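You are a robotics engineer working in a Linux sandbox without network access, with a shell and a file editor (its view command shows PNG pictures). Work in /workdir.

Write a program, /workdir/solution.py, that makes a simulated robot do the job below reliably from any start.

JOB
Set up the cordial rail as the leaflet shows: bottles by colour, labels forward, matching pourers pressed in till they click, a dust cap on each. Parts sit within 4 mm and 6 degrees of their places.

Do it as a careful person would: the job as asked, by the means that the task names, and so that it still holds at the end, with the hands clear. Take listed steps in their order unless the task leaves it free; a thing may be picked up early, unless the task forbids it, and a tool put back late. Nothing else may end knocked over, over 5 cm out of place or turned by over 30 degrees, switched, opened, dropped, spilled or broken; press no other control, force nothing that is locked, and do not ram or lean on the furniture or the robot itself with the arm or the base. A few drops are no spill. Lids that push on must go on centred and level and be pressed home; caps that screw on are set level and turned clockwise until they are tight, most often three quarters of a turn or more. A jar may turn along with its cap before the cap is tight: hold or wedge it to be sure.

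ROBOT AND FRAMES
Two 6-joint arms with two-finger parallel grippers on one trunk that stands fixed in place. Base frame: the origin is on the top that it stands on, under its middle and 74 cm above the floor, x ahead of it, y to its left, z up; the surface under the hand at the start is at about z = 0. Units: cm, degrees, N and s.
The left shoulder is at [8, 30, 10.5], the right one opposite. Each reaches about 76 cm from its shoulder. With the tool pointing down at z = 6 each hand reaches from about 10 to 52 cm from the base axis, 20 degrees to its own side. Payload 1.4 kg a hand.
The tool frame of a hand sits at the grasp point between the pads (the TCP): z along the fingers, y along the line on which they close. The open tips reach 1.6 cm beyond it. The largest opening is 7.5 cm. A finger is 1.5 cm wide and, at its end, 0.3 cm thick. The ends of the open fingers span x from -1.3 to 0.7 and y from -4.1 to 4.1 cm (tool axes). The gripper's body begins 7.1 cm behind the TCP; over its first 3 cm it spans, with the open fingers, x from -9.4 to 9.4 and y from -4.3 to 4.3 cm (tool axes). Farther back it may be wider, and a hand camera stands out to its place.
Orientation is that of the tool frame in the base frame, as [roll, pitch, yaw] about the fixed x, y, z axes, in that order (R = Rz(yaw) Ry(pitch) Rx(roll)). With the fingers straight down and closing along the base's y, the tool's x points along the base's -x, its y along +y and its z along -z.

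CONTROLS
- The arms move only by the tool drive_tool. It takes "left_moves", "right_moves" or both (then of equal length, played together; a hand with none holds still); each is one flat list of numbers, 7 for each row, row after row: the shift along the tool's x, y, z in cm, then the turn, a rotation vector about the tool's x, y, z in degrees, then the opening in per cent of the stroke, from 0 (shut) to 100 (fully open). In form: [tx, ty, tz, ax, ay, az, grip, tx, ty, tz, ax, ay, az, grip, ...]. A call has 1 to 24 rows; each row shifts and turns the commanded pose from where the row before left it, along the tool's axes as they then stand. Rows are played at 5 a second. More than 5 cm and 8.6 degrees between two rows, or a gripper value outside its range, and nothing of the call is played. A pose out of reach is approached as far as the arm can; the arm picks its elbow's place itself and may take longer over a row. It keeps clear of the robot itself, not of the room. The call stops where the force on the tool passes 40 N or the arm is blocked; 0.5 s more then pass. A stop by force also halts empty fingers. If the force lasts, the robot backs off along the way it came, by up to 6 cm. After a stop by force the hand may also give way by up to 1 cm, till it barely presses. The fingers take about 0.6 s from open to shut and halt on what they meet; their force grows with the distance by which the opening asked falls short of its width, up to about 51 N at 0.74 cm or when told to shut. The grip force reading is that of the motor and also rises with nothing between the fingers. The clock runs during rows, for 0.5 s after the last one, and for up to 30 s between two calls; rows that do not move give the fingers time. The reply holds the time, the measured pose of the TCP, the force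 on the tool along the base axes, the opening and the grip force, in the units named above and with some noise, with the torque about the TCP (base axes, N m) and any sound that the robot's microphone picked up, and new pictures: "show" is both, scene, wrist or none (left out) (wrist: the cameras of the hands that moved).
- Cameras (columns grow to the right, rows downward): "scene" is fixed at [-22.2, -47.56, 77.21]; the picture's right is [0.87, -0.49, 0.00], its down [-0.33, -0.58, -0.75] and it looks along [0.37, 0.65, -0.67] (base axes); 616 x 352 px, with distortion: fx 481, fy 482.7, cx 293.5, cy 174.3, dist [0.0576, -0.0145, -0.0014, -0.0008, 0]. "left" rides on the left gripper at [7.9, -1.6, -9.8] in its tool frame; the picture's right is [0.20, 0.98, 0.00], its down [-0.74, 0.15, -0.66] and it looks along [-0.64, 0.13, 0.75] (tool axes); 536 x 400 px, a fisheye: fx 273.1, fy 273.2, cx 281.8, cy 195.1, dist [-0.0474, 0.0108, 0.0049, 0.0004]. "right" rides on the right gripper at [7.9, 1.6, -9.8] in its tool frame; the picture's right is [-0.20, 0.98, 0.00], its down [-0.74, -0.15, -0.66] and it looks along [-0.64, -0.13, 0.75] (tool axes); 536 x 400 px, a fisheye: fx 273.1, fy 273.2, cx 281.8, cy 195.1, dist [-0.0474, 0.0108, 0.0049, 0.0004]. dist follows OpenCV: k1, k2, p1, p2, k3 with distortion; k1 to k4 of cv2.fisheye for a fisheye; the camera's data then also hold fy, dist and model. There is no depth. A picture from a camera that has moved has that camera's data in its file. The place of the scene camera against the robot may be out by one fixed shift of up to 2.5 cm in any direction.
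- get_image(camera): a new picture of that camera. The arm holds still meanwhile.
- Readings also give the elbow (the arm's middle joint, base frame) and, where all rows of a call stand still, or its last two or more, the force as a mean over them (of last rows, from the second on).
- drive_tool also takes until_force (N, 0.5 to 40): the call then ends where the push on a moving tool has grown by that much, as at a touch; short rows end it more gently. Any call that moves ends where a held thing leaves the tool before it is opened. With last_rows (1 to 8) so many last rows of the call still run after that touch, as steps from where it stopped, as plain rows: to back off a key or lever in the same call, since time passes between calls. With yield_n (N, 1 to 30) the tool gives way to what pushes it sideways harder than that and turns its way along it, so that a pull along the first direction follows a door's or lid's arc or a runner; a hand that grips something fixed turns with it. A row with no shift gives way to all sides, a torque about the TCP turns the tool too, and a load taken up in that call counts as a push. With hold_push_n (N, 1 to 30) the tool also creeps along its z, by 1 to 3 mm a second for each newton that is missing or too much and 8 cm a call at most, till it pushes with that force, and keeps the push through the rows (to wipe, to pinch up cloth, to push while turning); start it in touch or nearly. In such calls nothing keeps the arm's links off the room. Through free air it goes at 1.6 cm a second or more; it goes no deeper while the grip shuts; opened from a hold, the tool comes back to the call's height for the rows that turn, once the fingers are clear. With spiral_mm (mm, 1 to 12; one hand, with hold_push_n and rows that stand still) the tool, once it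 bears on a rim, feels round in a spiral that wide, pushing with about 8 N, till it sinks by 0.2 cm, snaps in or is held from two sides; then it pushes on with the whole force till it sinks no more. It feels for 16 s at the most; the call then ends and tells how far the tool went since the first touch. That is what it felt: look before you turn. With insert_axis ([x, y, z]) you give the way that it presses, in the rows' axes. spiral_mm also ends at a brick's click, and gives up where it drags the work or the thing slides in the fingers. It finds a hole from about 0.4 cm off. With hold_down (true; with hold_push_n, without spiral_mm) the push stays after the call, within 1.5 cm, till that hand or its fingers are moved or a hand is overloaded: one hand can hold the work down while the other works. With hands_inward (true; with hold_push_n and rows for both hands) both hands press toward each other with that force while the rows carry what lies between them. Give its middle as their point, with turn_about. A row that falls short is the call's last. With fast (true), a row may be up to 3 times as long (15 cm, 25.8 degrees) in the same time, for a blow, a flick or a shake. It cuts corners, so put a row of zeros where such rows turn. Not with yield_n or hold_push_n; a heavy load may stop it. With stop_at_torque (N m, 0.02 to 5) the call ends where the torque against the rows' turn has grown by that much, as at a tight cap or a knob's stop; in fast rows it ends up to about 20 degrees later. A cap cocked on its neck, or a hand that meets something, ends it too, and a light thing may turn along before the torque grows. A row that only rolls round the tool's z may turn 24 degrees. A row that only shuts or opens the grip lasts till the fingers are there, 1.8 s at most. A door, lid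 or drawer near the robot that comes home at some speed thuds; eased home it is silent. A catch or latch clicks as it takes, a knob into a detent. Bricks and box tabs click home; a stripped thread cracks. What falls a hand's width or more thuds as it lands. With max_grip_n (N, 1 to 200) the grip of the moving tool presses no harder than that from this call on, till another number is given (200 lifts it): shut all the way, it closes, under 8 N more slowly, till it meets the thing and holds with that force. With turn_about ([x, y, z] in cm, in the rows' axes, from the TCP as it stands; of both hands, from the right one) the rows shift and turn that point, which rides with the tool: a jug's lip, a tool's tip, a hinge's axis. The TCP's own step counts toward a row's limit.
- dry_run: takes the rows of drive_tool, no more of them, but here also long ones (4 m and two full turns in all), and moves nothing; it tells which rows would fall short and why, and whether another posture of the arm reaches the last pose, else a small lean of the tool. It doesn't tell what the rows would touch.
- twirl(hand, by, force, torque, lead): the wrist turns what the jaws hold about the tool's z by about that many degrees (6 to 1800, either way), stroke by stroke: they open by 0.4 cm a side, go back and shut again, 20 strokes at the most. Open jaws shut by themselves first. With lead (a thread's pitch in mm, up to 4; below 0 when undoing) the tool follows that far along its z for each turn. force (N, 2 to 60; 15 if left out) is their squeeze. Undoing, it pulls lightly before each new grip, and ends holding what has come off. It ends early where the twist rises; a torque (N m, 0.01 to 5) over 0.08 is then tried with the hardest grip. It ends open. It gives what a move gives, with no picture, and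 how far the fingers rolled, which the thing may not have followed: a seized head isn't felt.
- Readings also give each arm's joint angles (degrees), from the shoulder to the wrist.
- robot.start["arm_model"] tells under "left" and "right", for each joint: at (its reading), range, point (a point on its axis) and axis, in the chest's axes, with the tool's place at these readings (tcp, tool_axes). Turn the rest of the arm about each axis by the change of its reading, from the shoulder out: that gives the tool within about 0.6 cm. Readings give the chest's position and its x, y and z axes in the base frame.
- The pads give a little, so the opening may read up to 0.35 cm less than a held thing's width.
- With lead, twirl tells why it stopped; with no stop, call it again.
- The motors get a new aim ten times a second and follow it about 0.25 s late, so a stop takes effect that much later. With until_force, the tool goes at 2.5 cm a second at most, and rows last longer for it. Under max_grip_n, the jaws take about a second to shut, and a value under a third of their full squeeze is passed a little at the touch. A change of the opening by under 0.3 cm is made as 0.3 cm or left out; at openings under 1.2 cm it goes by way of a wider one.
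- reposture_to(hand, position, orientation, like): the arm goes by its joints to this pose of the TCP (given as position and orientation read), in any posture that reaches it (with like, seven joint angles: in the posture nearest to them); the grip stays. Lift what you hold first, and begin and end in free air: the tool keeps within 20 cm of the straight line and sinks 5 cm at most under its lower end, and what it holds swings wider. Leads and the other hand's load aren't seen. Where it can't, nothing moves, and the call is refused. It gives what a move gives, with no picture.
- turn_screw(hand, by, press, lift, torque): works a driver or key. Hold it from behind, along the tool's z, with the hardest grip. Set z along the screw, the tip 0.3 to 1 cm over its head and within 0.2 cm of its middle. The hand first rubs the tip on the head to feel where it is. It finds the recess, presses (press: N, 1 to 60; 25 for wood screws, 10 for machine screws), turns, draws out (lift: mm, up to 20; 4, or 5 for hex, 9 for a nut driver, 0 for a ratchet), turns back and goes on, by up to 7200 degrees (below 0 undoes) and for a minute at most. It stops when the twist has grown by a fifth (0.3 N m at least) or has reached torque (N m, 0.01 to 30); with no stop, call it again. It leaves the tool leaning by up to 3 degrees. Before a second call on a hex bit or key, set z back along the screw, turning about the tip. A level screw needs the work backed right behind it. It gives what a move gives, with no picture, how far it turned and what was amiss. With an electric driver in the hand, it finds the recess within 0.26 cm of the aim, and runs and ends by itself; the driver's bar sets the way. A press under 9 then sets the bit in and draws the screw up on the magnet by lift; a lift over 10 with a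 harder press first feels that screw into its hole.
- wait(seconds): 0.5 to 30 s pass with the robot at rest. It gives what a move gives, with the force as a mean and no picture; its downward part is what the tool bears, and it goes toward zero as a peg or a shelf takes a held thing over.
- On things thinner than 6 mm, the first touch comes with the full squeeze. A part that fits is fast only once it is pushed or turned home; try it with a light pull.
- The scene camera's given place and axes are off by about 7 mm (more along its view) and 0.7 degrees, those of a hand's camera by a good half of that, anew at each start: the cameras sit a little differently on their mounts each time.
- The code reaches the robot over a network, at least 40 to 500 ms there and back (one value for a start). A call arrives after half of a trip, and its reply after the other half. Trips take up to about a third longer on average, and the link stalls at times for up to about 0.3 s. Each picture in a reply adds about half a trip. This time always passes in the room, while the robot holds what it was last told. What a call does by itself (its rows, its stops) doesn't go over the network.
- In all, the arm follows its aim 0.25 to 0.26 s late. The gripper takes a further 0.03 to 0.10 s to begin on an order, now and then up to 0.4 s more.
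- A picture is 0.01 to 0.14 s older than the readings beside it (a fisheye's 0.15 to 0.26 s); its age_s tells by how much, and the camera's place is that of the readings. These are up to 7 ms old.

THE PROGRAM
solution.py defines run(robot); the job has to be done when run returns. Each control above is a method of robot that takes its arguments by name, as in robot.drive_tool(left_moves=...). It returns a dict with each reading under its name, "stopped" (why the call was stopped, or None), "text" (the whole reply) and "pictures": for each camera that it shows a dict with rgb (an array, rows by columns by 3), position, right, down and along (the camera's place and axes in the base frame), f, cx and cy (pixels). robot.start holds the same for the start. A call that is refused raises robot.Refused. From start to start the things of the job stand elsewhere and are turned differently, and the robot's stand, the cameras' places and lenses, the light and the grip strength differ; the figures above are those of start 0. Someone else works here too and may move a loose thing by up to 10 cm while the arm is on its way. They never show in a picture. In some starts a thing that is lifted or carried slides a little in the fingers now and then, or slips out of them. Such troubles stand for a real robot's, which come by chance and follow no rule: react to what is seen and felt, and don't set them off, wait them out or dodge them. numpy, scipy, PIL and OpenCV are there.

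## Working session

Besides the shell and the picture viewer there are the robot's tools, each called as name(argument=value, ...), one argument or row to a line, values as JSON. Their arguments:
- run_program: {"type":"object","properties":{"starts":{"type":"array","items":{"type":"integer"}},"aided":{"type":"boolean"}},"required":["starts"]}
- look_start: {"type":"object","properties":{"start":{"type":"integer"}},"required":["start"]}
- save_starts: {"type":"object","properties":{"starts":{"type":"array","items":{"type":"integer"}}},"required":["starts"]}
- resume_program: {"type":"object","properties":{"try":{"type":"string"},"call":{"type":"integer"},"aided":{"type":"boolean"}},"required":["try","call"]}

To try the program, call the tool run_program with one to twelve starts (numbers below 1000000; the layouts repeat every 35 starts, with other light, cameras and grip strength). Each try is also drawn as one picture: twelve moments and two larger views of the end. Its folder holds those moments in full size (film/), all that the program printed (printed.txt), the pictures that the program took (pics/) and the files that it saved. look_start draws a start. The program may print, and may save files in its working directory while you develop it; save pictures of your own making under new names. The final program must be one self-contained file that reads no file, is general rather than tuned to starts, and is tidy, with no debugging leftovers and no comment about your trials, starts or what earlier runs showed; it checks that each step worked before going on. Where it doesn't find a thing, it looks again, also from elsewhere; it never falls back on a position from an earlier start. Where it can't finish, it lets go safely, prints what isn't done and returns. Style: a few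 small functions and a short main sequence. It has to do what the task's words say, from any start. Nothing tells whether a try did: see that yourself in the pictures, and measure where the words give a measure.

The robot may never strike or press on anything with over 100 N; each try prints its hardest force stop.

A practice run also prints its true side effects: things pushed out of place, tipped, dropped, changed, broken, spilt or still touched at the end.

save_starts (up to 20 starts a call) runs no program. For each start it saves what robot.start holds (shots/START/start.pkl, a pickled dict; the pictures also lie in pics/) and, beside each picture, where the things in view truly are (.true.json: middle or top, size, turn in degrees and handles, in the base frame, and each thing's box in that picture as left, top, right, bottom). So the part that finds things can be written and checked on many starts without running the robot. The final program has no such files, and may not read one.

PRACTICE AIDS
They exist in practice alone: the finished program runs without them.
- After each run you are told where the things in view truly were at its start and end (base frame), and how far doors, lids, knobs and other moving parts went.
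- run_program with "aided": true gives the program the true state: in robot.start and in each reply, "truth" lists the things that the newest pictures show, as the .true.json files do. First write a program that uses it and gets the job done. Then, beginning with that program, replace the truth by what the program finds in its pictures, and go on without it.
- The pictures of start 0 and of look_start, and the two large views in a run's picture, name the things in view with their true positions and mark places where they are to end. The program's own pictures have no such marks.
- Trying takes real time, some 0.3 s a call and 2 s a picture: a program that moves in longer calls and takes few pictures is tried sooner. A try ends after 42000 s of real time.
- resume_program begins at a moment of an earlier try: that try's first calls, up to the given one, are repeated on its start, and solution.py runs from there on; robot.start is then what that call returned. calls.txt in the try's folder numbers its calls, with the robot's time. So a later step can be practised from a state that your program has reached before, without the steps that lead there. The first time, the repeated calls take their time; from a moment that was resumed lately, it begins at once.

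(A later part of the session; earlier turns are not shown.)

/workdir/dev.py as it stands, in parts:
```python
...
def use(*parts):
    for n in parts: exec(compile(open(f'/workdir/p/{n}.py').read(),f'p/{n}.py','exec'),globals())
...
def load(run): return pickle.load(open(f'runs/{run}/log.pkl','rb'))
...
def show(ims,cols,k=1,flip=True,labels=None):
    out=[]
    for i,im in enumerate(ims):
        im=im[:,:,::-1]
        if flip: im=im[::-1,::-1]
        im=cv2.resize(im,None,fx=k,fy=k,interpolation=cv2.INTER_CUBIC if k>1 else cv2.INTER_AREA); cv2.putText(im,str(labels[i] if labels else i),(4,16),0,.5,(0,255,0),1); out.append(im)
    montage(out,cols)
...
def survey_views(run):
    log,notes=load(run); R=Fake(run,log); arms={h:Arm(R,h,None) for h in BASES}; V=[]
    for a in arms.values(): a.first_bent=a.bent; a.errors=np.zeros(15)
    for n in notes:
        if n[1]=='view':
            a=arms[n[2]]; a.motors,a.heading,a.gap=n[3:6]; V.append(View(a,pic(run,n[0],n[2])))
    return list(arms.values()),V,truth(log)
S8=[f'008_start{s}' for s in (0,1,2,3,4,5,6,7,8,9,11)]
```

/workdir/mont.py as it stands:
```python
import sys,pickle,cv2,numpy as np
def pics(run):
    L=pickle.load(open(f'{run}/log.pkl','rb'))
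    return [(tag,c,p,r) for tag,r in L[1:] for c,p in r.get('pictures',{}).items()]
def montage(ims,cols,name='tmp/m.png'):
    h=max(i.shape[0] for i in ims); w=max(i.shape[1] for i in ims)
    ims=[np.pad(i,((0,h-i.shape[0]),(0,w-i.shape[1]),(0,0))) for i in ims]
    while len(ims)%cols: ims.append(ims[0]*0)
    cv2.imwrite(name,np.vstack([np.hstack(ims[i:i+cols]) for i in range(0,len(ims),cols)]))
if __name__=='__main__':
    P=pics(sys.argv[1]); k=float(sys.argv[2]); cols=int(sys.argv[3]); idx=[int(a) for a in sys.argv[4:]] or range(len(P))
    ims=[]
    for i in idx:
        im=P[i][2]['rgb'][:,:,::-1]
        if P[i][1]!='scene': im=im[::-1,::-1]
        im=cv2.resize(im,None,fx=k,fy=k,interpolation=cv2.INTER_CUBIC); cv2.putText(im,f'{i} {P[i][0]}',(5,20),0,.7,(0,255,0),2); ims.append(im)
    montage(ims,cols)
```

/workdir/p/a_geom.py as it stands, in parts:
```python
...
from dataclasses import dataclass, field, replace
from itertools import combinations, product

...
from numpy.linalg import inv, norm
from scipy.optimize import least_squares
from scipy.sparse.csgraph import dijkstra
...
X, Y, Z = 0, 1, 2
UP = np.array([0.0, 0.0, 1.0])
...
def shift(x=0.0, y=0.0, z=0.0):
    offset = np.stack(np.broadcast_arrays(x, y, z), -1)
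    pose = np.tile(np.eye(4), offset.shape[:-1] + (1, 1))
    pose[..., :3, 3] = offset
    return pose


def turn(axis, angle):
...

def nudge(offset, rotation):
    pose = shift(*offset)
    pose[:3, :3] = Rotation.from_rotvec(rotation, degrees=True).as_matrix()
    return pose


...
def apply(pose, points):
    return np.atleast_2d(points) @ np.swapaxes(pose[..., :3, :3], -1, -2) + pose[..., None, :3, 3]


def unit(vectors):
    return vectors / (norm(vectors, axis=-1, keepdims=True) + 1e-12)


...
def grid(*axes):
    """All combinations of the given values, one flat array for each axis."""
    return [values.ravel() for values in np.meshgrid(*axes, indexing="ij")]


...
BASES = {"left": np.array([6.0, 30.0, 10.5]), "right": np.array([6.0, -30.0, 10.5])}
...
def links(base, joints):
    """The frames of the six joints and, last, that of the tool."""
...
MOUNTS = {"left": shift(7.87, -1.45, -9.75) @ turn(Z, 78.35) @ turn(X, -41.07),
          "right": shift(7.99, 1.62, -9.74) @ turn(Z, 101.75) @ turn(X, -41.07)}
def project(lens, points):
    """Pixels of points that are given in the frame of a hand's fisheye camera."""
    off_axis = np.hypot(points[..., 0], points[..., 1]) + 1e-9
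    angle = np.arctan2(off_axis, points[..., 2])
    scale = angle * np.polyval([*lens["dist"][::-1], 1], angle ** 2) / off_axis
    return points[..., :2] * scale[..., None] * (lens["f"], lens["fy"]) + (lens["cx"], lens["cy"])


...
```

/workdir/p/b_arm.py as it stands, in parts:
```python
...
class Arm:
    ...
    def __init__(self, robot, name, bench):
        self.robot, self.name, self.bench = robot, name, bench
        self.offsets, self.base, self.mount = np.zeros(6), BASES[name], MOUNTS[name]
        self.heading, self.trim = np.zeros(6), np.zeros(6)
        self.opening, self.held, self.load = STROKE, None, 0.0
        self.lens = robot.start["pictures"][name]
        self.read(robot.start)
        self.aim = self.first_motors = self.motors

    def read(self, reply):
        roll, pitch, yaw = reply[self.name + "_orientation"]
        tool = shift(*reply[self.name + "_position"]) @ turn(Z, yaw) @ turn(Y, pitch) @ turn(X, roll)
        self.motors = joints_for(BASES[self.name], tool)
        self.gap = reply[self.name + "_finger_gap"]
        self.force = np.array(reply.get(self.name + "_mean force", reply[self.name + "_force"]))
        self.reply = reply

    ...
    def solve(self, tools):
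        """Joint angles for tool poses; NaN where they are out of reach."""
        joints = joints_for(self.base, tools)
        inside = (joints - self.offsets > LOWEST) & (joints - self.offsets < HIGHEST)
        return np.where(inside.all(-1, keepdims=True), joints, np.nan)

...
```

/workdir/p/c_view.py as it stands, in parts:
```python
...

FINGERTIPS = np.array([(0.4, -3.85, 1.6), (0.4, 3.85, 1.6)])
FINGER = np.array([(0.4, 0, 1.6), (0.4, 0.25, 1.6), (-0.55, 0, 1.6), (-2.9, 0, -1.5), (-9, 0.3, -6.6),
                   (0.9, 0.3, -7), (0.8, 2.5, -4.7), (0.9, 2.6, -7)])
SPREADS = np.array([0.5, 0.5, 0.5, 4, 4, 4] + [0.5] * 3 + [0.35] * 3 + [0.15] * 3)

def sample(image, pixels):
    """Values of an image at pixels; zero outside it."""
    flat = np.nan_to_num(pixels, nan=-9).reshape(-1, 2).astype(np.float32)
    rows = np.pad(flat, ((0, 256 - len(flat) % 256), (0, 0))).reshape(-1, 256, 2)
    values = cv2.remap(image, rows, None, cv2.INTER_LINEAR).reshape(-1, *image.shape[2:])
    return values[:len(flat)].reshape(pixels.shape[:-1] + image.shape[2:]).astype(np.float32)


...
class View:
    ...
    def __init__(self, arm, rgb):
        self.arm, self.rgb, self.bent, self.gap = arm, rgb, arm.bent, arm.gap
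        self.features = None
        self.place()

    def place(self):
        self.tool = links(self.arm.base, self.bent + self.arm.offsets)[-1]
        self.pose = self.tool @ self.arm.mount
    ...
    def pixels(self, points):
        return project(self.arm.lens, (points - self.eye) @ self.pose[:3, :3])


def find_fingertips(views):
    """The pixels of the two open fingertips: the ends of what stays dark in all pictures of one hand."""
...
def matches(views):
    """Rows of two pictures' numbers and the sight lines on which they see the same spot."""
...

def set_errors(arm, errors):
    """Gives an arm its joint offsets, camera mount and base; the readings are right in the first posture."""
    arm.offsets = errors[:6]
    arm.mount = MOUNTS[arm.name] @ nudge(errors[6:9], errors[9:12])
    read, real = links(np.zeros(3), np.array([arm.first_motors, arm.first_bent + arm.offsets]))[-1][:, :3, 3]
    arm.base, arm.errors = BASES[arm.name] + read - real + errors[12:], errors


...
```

```bash
cd /workdir && python3 - <<'E'
s=open('p/c_view.py').read()
i=s.index('def set_errors')
s=s[:i]+'''def slopes(function, values):
    """The value of a function and its derivatives by the last axis of its argument."""
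    value = function(values)
    return value, np.stack([(function(values + step) - value) / 1e-4 for step in np.eye(values.shape[-1]) * 1e-4], -1)


def camera_poses(views, errors):
    """Where the cameras stood, given joint offsets, mount errors and a base shift for each picture."""
    bases = np.array([BASES[view.arm.name] for view in views]) + errors[:, 12:]
    tools = links(bases.T, np.array([view.bent for view in views]) + errors[:, :6])[-1]
    return tools @ np.array([MOUNTS[view.arm.name] for view in views]) @ nudge(errors[:, 6:12])


def sight_misses(views, pairs, errors):
    """By how many pixels matching sight lines miss each other; errors are given for each picture as first and as second."""
    first, second = (camera_poses(views, part)[pairs[:, k].astype(int)] for k, part in enumerate(np.hsplit(errors, 2)))
    a, b = np.einsum("nij,nj->ni", first[:, :3, :3], pairs[:, 2:5]), np.einsum("nij,nj->ni", second[:, :3, :3], pairs[:, 5:])
    apart = first[:, :3, 3] - second[:, :3, 3]
    across_a, across_b = np.cross(apart, a), np.cross(apart, b)
    return views[0].arm.lens["f"] * (across_a * b).sum(1) / np.sqrt((across_a ** 2 + across_b ** 2).sum(1) + 1e-3)


def doubts(arm, errors):
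    """How badly errors suit their usual sizes, the fingertips' pixels and the first readings, which are right."""
    tips = project(arm.lens, apply(inv(MOUNTS[arm.name] @ nudge(errors[6:12])), FINGERTIPS)) - arm.tip_pixels
    first = links(BASES[arm.name] + errors[12:], arm.first_bent + errors[:6])[-1][:3, 3] - arm.first_position
    return np.r_[errors / SPREADS, tips.ravel() * TIPW, first / 0.25]


def calibrate(arms, views, pairs=None):
    """Fits the errors of the arms, and the play of their joints in each picture, so that matching sight lines meet."""
    pairs, owners = matches(views) if pairs is None else pairs, np.array([arms.index(view.arm) for view in views])
    count = len(arms) * len(SPREADS)
    spread = sparse.hstack([sparse.kron(np.eye(len(arms))[owners], np.eye(len(SPREADS))),
                            sparse.kron(np.eye(len(views)), np.eye(len(SPREADS), 6))]).tocsr()
    columns = (pairs[:, :2, None].astype(int) * len(SPREADS) + np.arange(len(SPREADS))).ravel()
    rows = np.repeat(np.arange(len(pairs)), 2 * len(SPREADS))
    values, play = np.r_[np.ravel([arm.errors for arm in arms]), np.zeros(6 * len(views))], np.tile(PLAY, len(views))
    for tolerance in (30, 15, 8, 5, 3, 2, 1.5, 1, 1, 1):
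        miss, slope = slopes(lambda errors: sight_misses(views, pairs, errors), np.tile((spread @ values).reshape(len(views), -1), 2))
        slope = sparse.csr_matrix((slope.ravel(), (rows, columns)), (len(pairs), spread.shape[0])) @ spread
        doubt, steep = zip(*(slopes(partial(doubts, arm), arm.errors) for arm in arms), (values[count:] / play, np.diag(1 / play)))
        steep, weighed = sparse.block_diag(steep), slope.T.multiply((tolerance / (tolerance ** 2 + miss ** 2)) ** 2)
        values -= np.linalg.solve((weighed @ slope + steep.T @ steep).toarray(), weighed @ miss + steep.T @ np.concatenate(doubt))
        for arm, errors in zip(arms, np.split(values[:count], len(arms))):
            arm.set_errors(errors.copy())
    for view, play in zip(views, values[count:].reshape(-1, 6)):
        view.place(play)
    return miss
'''
s=s.replace('''        self.place()

    def place(self):
        self.tool = links(self.arm.base, self.bent + self.arm.offsets)[-1]''','''        self.place(np.zeros(6))

    def place(self, play):
        self.play = play
        self.tool = links(self.arm.base, self.bent + self.arm.offsets + play)[-1]''')
s=s.replace("[0.15] * 3)","[3] * 3)\nPLAY = np.array([0.18, 0.15, 0.08, 0.12, 0.18, 0.2])")
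open('p/c_view.py','w').write(s)
s=open('p/a_geom.py').read()
s=s.replace('''def nudge(offset, rotation):
    pose = shift(*offset)
    pose[:3, :3] = Rotation.from_rotvec(rotation, degrees=True).as_matrix()''','''def nudge(step):
    """The pose that a shift and a rotation vector lead to."""
    pose = shift(*np.moveaxis(step[..., :3], -1, 0))
    pose[..., :3, :3] = Rotation.from_rotvec(step[..., 3:], degrees=True).as_matrix()''')
s=s.replace("from itertools","from functools import partial\nfrom itertools").replace("from scipy.optimize","from scipy import sparse\nfrom scipy.optimize")
open('p/a_geom.py','w').write(s)
s=open('p/b_arm.py').read()
s=s.replace("        self.offsets, self.base, self.mount = np.zeros(6), BASES[name], MOUNTS[name]\n","        self.set_errors(np.zeros(15))\n")
s=s.replace('''        self.aim = self.first_motors = self.motors
''','''        self.aim, self.first_bent, self.first_position = self.motors, self.bent, robot.start[name + "_position"]
        self.command = links(BASES[name], self.aim)[-1]

    def set_errors(self, errors):
        """Takes on six joint offsets, the shift and turn of the camera on its mount, and the shift of the base."""
        self.errors, self.offsets = errors, errors[:6]
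        self.mount, self.base = MOUNTS[self.name] @ nudge(errors[6:12]), BASES[self.name] + errors[12:]
''')
open('p/b_arm.py','w').write(s)
E
cat > tmp/a.py <<'E'
exec(open('dev.py').read()); use('b_arm','c_view')
A=[]
for run in S8:
    arms,V,T=survey_views(run); P,C=pickle.load(open(f'runs/{run}/cal.pkl','rb'))[:2]
    for a,(e,t) in zip(arms,C): a.tip_pixels=t
    t=time.time(); TIPW=0.001; m=calibrate(arms,V,P)
    print(run,np.median(abs(m)).round(2),round(time.time()-t,1))
    for a in arms: d=doubts(a,a.errors); print('  ',a.errors[:12],(d[15:19]*1000).round(1),d[19:]*.25); A.append(a)
f=lambda x:np.ravel([project(a.lens,apply(inv(a.mount),[(x[0],-x[1],1.6),(x[0],x[1],1.6)]))-a.tip_pixels for a in A])
r=least_squares(f,[.4,3.85]); print(r.x,r.fun.reshape(-1,2,4).mean(0),r.fun.reshape(-1,2,4).std(0))
print(np.std([a.errors for a in A],0),np.mean([a.errors for a in A],0))
E
OMP_NUM_THREADS=1 python3 tmp/a.py 2>&1
```

```text
008_start0 0.32 0.7
   [-0.19 -0.1   0.05 -1.73 -1.71 -1.81  0.3  -0.41 -0.14 -0.5  -0.21 -0.21] [ 0.9  4.1 -3.3  2.2] [-0.08  0.14  0.01]
   [-0.06 -0.64 -0.15 -4.9  -0.55 -0.52  0.36  0.32  0.11 -0.25  0.01 -0.07] [ 2.  -0.  -2.8  2. ] [ 0.1  -0.14 -0.02]
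008_start1 0.3 0.6
   [ 0.36  0.03 -0.03  1.8   1.1  -1.12 -0.01 -0.39 -0.46 -0.05 -0.06 -0.07] [ 1.2  3.1 -3.2  1.5] [-0.07 -0.09 -0.05]
   [-0.64  0.38  0.03 -0.52 -2.3   0.22  0.42  0.19 -0.26  0.16 -0.24 -0.25] [ 0.3  2.2 -4.1  2.7] [0.07 0.09 0.05]
008_start2 0.33 0.6
   [ 0.84  0.14  0.14 -4.62  1.73 -1.01  0.02  0.17 -0.29  0.49  0.03  0.02] [ 0.1  1.9 -6.3 -0.4] [ 0.17  0.02 -0.05]
   [-0.18  0.1  -0.    4.05 -1.56  0.95  0.25 -0.18 -0.06  0.25 -0.12 -0.14] [-0.7  4.7 -4.8  5.7] [-0.17 -0.01  0.04]
008_start3 0.37 0.4
   [-0.06  0.29  0.02  2.79  0.68 -2.22 -0.16  0.4  -0.38 -0.28 -0.06 -0.06] [-0.2  2.2 -2.7  1. ] [-0.08 -0.03  0.03]
   [-0.25 -0.02  0.03  2.01  0.03  2.18 -0.05  0.22 -0.27 -0.26  0.04  0.07] [ 1.8 -0.1 -1.6  0.7] [ 0.07  0.03 -0.03]
008_start4 0.26 0.7
   [ 0.18 -0.14  0.01 -3.61 -1.13 -0.63  0.18 -0.02  0.26 -0.09 -0.17 -0.16] [ 0.2 -0.9 -8.9 -2.9] [0.06 0.12 0.08]
   [ 0.02 -0.16 -0.   -3.76 -0.49 -4.25 -0.17  0.25  0.59 -0.32  0.2   0.14] [ 3.9 -0.3 -6.7  2.3] [-0.04 -0.12 -0.09]
008_start5 0.28 0.5
   [-0.07  0.09 -0.04 -0.28 -1.49 -1.6  -0.04  0.22  0.52  0.25  0.12  0.09] [ 1.4  0.7 -4.3 -0.4] [-0.05 -0.   -0.05]
   [-0.14  0.11  0.03  3.23 -1.62  1.71  0.17  0.41 -0.75 -0.34  0.02  0.01] [ 0.7  3.8 -2.2  3.4] [0.04 0.01 0.04]
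008_start6 0.25 0.6
   [ 0.11 -0.52 -0.22  0.65  0.45 -2.27 -0.48  0.31 -0.1   0.02  0.12  0.15] [ 0.5  1.2 -4.4 -0.4] [-0.    0.01 -0.03]
   [-0.09 -0.17 -0.18 -1.75  0.68  0.78 -0.18  0.15 -0.27  0.12 -0.35 -0.27] [ 2.3  1.  -2.1  2.6] [ 0.   -0.01  0.03]
008_start7 0.29 0.7
   [-0.23 -0.46 -0.07 -4.33 -2.09 -0.16 -0.37  0.01 -0.67  0.02 -0.13 -0.06] [-0.7 -1.  -4.6 -3.1] [ 0.04  0.01 -0.04]
   [ 0.37 -0.05 -0.08  0.12  1.7   0.15 -0.11 -0.2  -0.24  0.   -0.01  0.  ] [ 1.2  1.5 -4.4  1.7] [-0.03 -0.01  0.04]
008_start8 0.24 0.6
   [ 0.1   0.23 -0.01 -1.27  0.32  0.54  0.36 -0.09 -0.22  0.11  0.01 -0.05] [ 1.9 -0.1 -3.  -1.1] [ 0.   -0.05  0.01]
   [-0.11  0.33  0.13 -0.57 -0.95 -0.27  0.54  0.33  0.85  0.13  0.38  0.27] [ 1.7  2.2 -4.9  3. ] [ 0.    0.05 -0.02]
008_start9 0.31 0.5
   [ 0.09 -0.32 -0.24 -3.83  0.86 -3.72 -0.19  0.25 -0.85  0.13  0.23  0.19] [-0.5  0.2 -4.5 -1. ] [ 0.03 -0.03 -0.03]
   [ 0.02  0.16  0.03  1.74  1.28  0.71  0.13  0.34 -0.22  0.01  0.08  0.07] [ 4.1 -1.9 -2.7 -0.5] [-0.03  0.03  0.03]
008_start11 0.28 0.5
   [0.09 0.35 0.07 0.12 0.49 2.61 0.   0.1  0.27 0.14 0.01 0.02] [ 1.2  1.1 -3.9 -0.2] [ 0.   -0.07 -0.  ]
   [-0.09  0.19  0.02  1.54  0.31  0.19  0.08  0.25 -0.1   0.02 -0.15 -0.13] [ 2.3  1.1 -2.2  2.4] [-0.01  0.07 -0.01]
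[0.48 3.98] [[-1.93 -0.52 -1.73 -1.15]
 [-0.96  0.61 -1.04  0.69]] [[0.75 1.54 1.68 1.55]
 [1.34 1.82 1.47 1.49]]
[0.28 0.28 0.1  2.65 1.22 1.7  0.25 0.24 0.41 0.23 0.16 0.14 1.07 0.27 0.21] [ 0.   -0.01 -0.02 -0.6  -0.19 -0.43  0.05  0.12 -0.12 -0.01 -0.01 -0.02 -0.17 -0.03  0.42]
```

```bash
cd /workdir && sed -i 's/tips.ravel() \* TIPW/tips.ravel() \/ 0.8/; s/(0.4, -3.85, 1.6), (0.4, 3.85, 1.6)/(0.48, -3.96, 1.6), (0.48, 3.96, 1.6)/; s/^SPREADS = .*/SPREADS = np.array([0.35, 0.35, 0.35, 3, 2, 2] + [0.4] * 3 + [0.3] * 3 + [3] * 3)/' p/c_view.py && cat >> dev.py <<'E'
def calibrated(run,again=False):
    arms,V,T=survey_views(run); f=f'runs/{run}/cal2.pkl'
    for a in arms: a.tip_pixels=find_fingertips([v for v in V if v.arm is a])
    if again or not os.path.exists(f):
        calibrate(arms,V); pickle.dump(([a.errors for a in arms],[v.play for v in V]),open(f,'wb'))
    E,Pl=pickle.load(open(f,'rb'))
    for a,e in zip(arms,E): a.set_errors(e)
    for v,p in zip(V,Pl): v.place(p)
    return arms,V,T
NAMES={'cherry':0,'red':0,'lemon':1,'yellow':1,'mint':2,'green':2,'violet':3,'purple':3}
def crop(v,at,half,n=240,img=None):
    a=np.array(at)-v.eye; d=norm(a); a=a/d; r=unit(np.cross(a,UP)); dn=np.cross(a,r); f=n/2/half*d
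    yy,xx=np.mgrid[:n,:n]; W=a+((xx-n/2)[...,None]*r+(yy-n/2)[...,None]*dn)/f
    u=v.pixels(v.eye+W).astype(np.float32); im=cv2.remap(v.rgb if img is None else img,u,None,cv2.INTER_CUBIC)
    def pr(Y): Y=(np.array(Y)-v.eye)@np.c_[r,dn,a]; return Y[...,:2]/Y[...,2:]*f+n/2
    return im,pr
def dots(im,px,c=(0,255,255),r=1):
    for p in np.reshape(px,(-1,2)):
        if np.isfinite(p).all() and abs(p).max()<5000: cv2.circle(im,(int(p[0]*16),int(p[1]*16)),int(r*16),c,-1,cv2.LINE_AA,4)
E
cat > tmp/a.py <<'E'
exec(open('dev.py').read()); use('b_arm','c_view')
im=np.full((3,600,600,3),255,np.uint8); M=[]
def put(c,col):
    for r,g,b in np.reshape(c,(-1,3)):
        u,v,w=np.log(r/g),np.log(b/g),np.log(max(r,g,b))
        dots(im[0],np.array([230+u*200,220-v*200]),col,1); dots(im[1],np.array([250+u*900,300-v*600]),col,1); dots(im[2],np.array([380+v*200,100-w*170]),col,1)
CC=[(255,0,0),(220,200,0),(0,170,0),(150,0,220)]
for run in S8:
    arms,V,T=calibrated(run,True)
    G=np.stack(grid(np.arange(5,35,1.),np.arange(-25,25,1.),[0]),-1)
    def get(v,P): u=v.pixels(np.atleast_2d(P)); return sample(v.rgb,u)[sample(v.open,u)>.5]+4
    for a in arms:
        L=[get(v,G) for v in V if v.arm is a]; a.tab=np.median(np.vstack(L),0); print(run,a.tab,[int(np.median(l[:,1])) for l in L if len(l)>200])
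    for v in V:
        k=v.arm.tab
        put(get(v,G[::97])/k,(170,170,170))
        for t in T:
            c=np.array(t['centre']); n=t['name']
            if norm(c-v.eye)>50: continue
            if 'bottle' in n: put(get(v,[c+[0,0,z] for z in(-5,2)])/k,tuple(int(x*.5) for x in CC[NAMES[n.split()[0]]]))
            elif 'cap' in n: put(get(v,c)/k,(0,0,0))
            elif 'holder' in n: put(get(v,apply(shift(*c[:2])@turn(Z,t['yaw']),[(0,5,3),(0,-6,.8),(0,10,3)]))/k,(255,130,30))
            elif 'pourer' in n: put(get(v,apply(shift(*c)@turn(Z,t['yaw'])@turn(Y,t['tilt']),(0,0,-1.3)))/k,CC[NAMES[n.split()[0]]])
            elif 'leaflet' in n: put(get(v,apply(shift(*c)@turn(Z,t['yaw']),[(x,0,-3) for x in range(-18,19,6)]))/k,(0,200,255))
    x,y=np.meshgrid(np.arange(90,-20,-.4),np.arange(80,-80,-.4),indexing='ij'); G=np.stack([x,y,x*0+2.5],-1); S=0;W=1e-9
    for v in V:
        u=v.pixels(G); d=v.eye-G; w=sample(v.open,u)*(d[...,2]/norm(d,axis=-1)**2*30)**4; S=S+sample(v.rgb,u)/v.arm.tab*w[...,None]; W=W+w
    M.append((S/W[...,None]*160).clip(0,255).astype(np.uint8))
show(M,4,1,False); os.rename('tmp/m.png','tmp/m2.png')
show(list(im),3,1,False)
E
OMP_NUM_THREADS=1 python3 tmp/a.py 2>&1
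```

```text
008_start0 [239. 224. 192.] [219, 209, 229, 234, 232, 209, 230, 236]
008_start0 [241. 227. 193.] [228, 227, 230, 225, 223, 254, 241, 214]
008_start1 [207. 185. 158.] [182, 183, 183, 185, 171, 192, 204, 183, 202]
008_start1 [258. 256. 224.] [258, 258, 258, 251, 241, 258, 258, 236, 249]
008_start2 [188. 174. 146.] [190, 174, 184, 165, 164, 178, 183, 176]
008_start2 [190. 173. 144.] [175, 170, 168, 185, 178, 171, 182, 183, 165]
008_start3 [234. 222. 188.] [212, 225, 200, 215, 232, 240, 258, 238, 207]
008_start3 [257. 236. 200.] [257, 257, 255, 256, 234, 209, 209, 196, 228]
008_start4 [224. 199. 165.] [195, 211, 193, 219, 206, 205, 199, 197]
008_start4 [229. 213. 179.] [211, 195, 216, 226, 213, 224, 220, 220]
008_start5 [210. 191. 149.] [192, 172, 180, 199, 195, 208, 221, 173]
008_start5 [217. 199. 163.] [211, 203, 211, 197, 194, 200, 197, 188, 190, 197]
008_start6 [199. 183. 161.] [192, 176, 185, 183, 181, 195, 193, 204, 174]
008_start6 [211. 197. 173.] [192, 198, 192, 202, 195, 211, 208, 195]
008_start7 [204. 185. 155.] [205, 194, 180, 179, 193, 182, 196, 198, 172]
008_start7 [215. 203. 172.] [185, 188, 199, 207, 210, 224, 214, 202]
008_start8 [213. 198. 168.] [208, 196, 204, 191, 231, 202, 190, 200]
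008_start8 [241. 217. 178.] [225, 228, 226, 212, 214, 219, 251, 196]
008_start9 [206. 189. 156.] [176, 186, 190, 181, 194, 196, 201, 180, 191]
008_start9 [214. 191. 158.] [206, 183, 200, 196, 197, 180, 189, 162, 212]
008_start11 [235. 211. 172.] [216, 203, 212, 210, 229, 240, 238, 184]
008_start11 [208. 190. 157.] [201, 201, 187, 190, 190, 197, 172, 158, 195]
```

View /workdir/tmp/m.png

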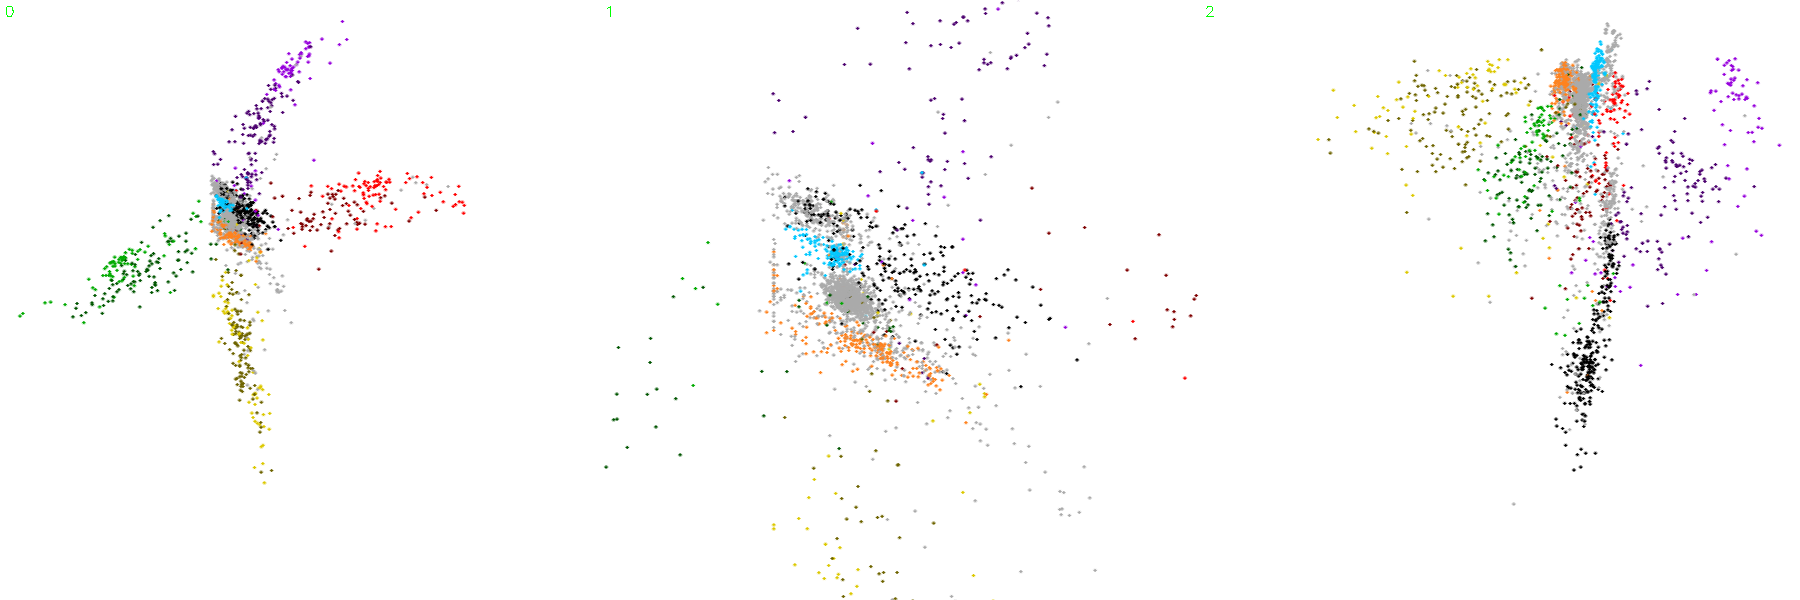

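View /workdir/tmp/m2.png

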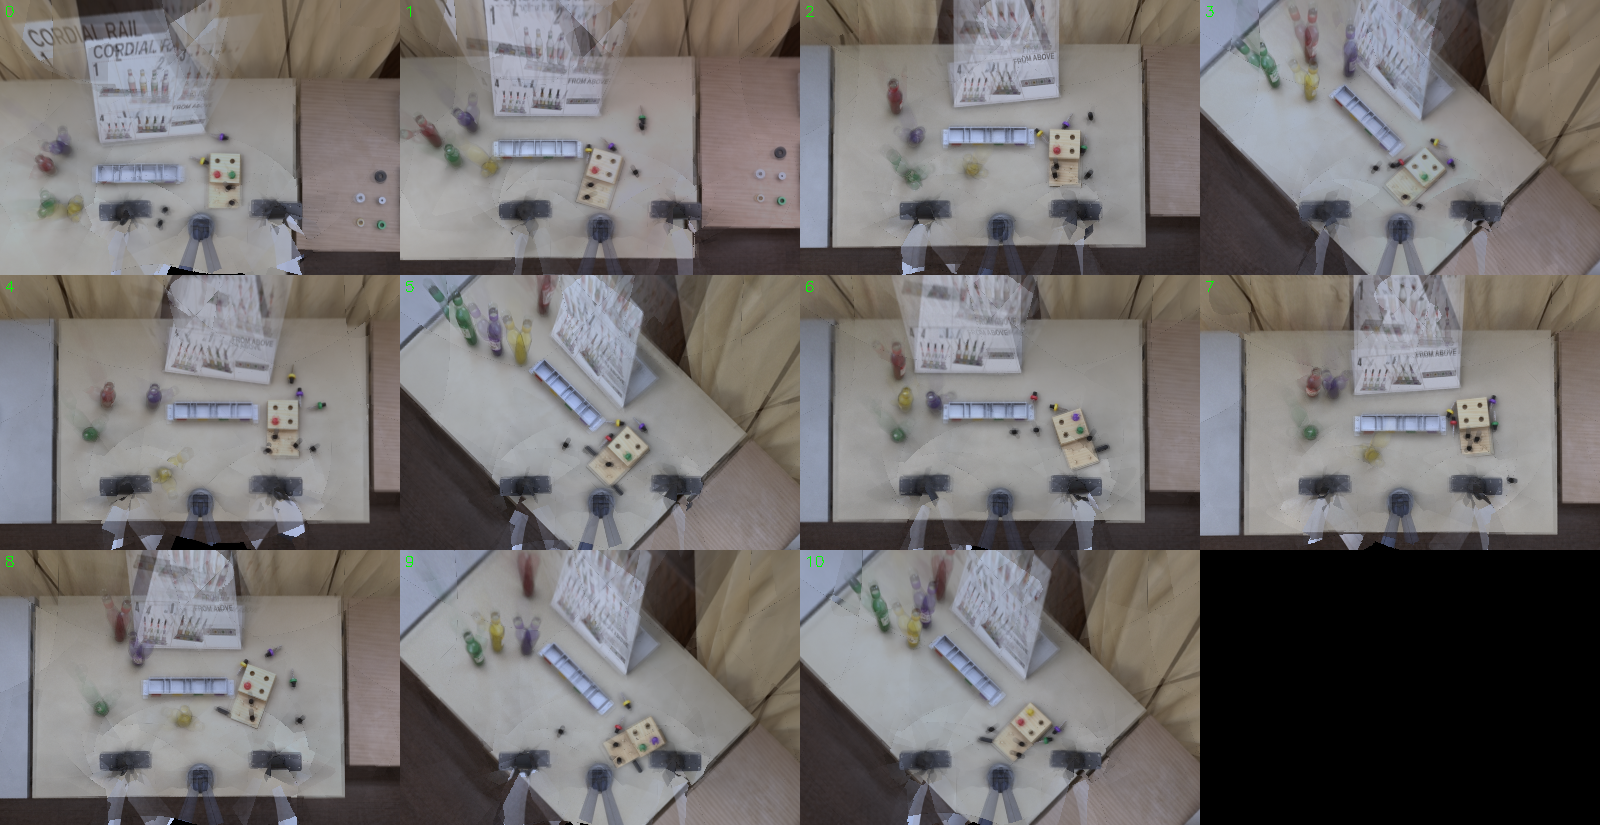

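```bash
cd /workdir && cat >> dev.py <<'E'
def side(v,at,zr,half=4,k=40,step=1):
    at=np.array([at[0],at[1],0.]); r=unit(np.cross(at-v.eye,UP)); xs=np.arange(-half,half,1/k); zs=np.arange(zr[1],zr[0],-1/k)
    im=cv2.remap(v.rgb,v.pixels(at+xs[None,:,None]*r+zs[:,None,None]*UP).astype(np.float32),None,cv2.INTER_CUBIC)
    for z in np.arange(np.ceil(zr[0]),zr[1],step):
        cv2.putText(im,f'{z:g}',(0,int((zr[1]-z)*k)+3),0,.4,(0,0,255),1)
        for x in np.arange(-half+1,half,step): dots(im,np.array([(x+half)*k,(zr[1]-z)*k]))
    return im
E
cat > tmp/a.py <<'E'
exec(open('dev.py').read()); use('b_arm','c_view')
C=[]
for run in S8:
    arms,V,T=calibrated(run)
    for t in T:
        if 'bottle' in t['name']:
            c=np.array(t['centre']); L=[]
            for v in V:
                if sample(v.open,v.pixels(c+np.outer([-8,0,8],UP))).min()>.5 and norm((c-v.eye)[:2])>20 and v.eye[2]<33: L.append((norm(c-v.eye),side(v,c,(-1,18),3.5)))
            if L: C.append(min(L,key=lambda a:a[0]))
C.sort(key=lambda a:a[0]); show([c[1] for c in C[:7]],7,1,False)
E
OMP_NUM_THREADS=1 python3 tmp/a.py 2>&1
```

```text
(no output)
```

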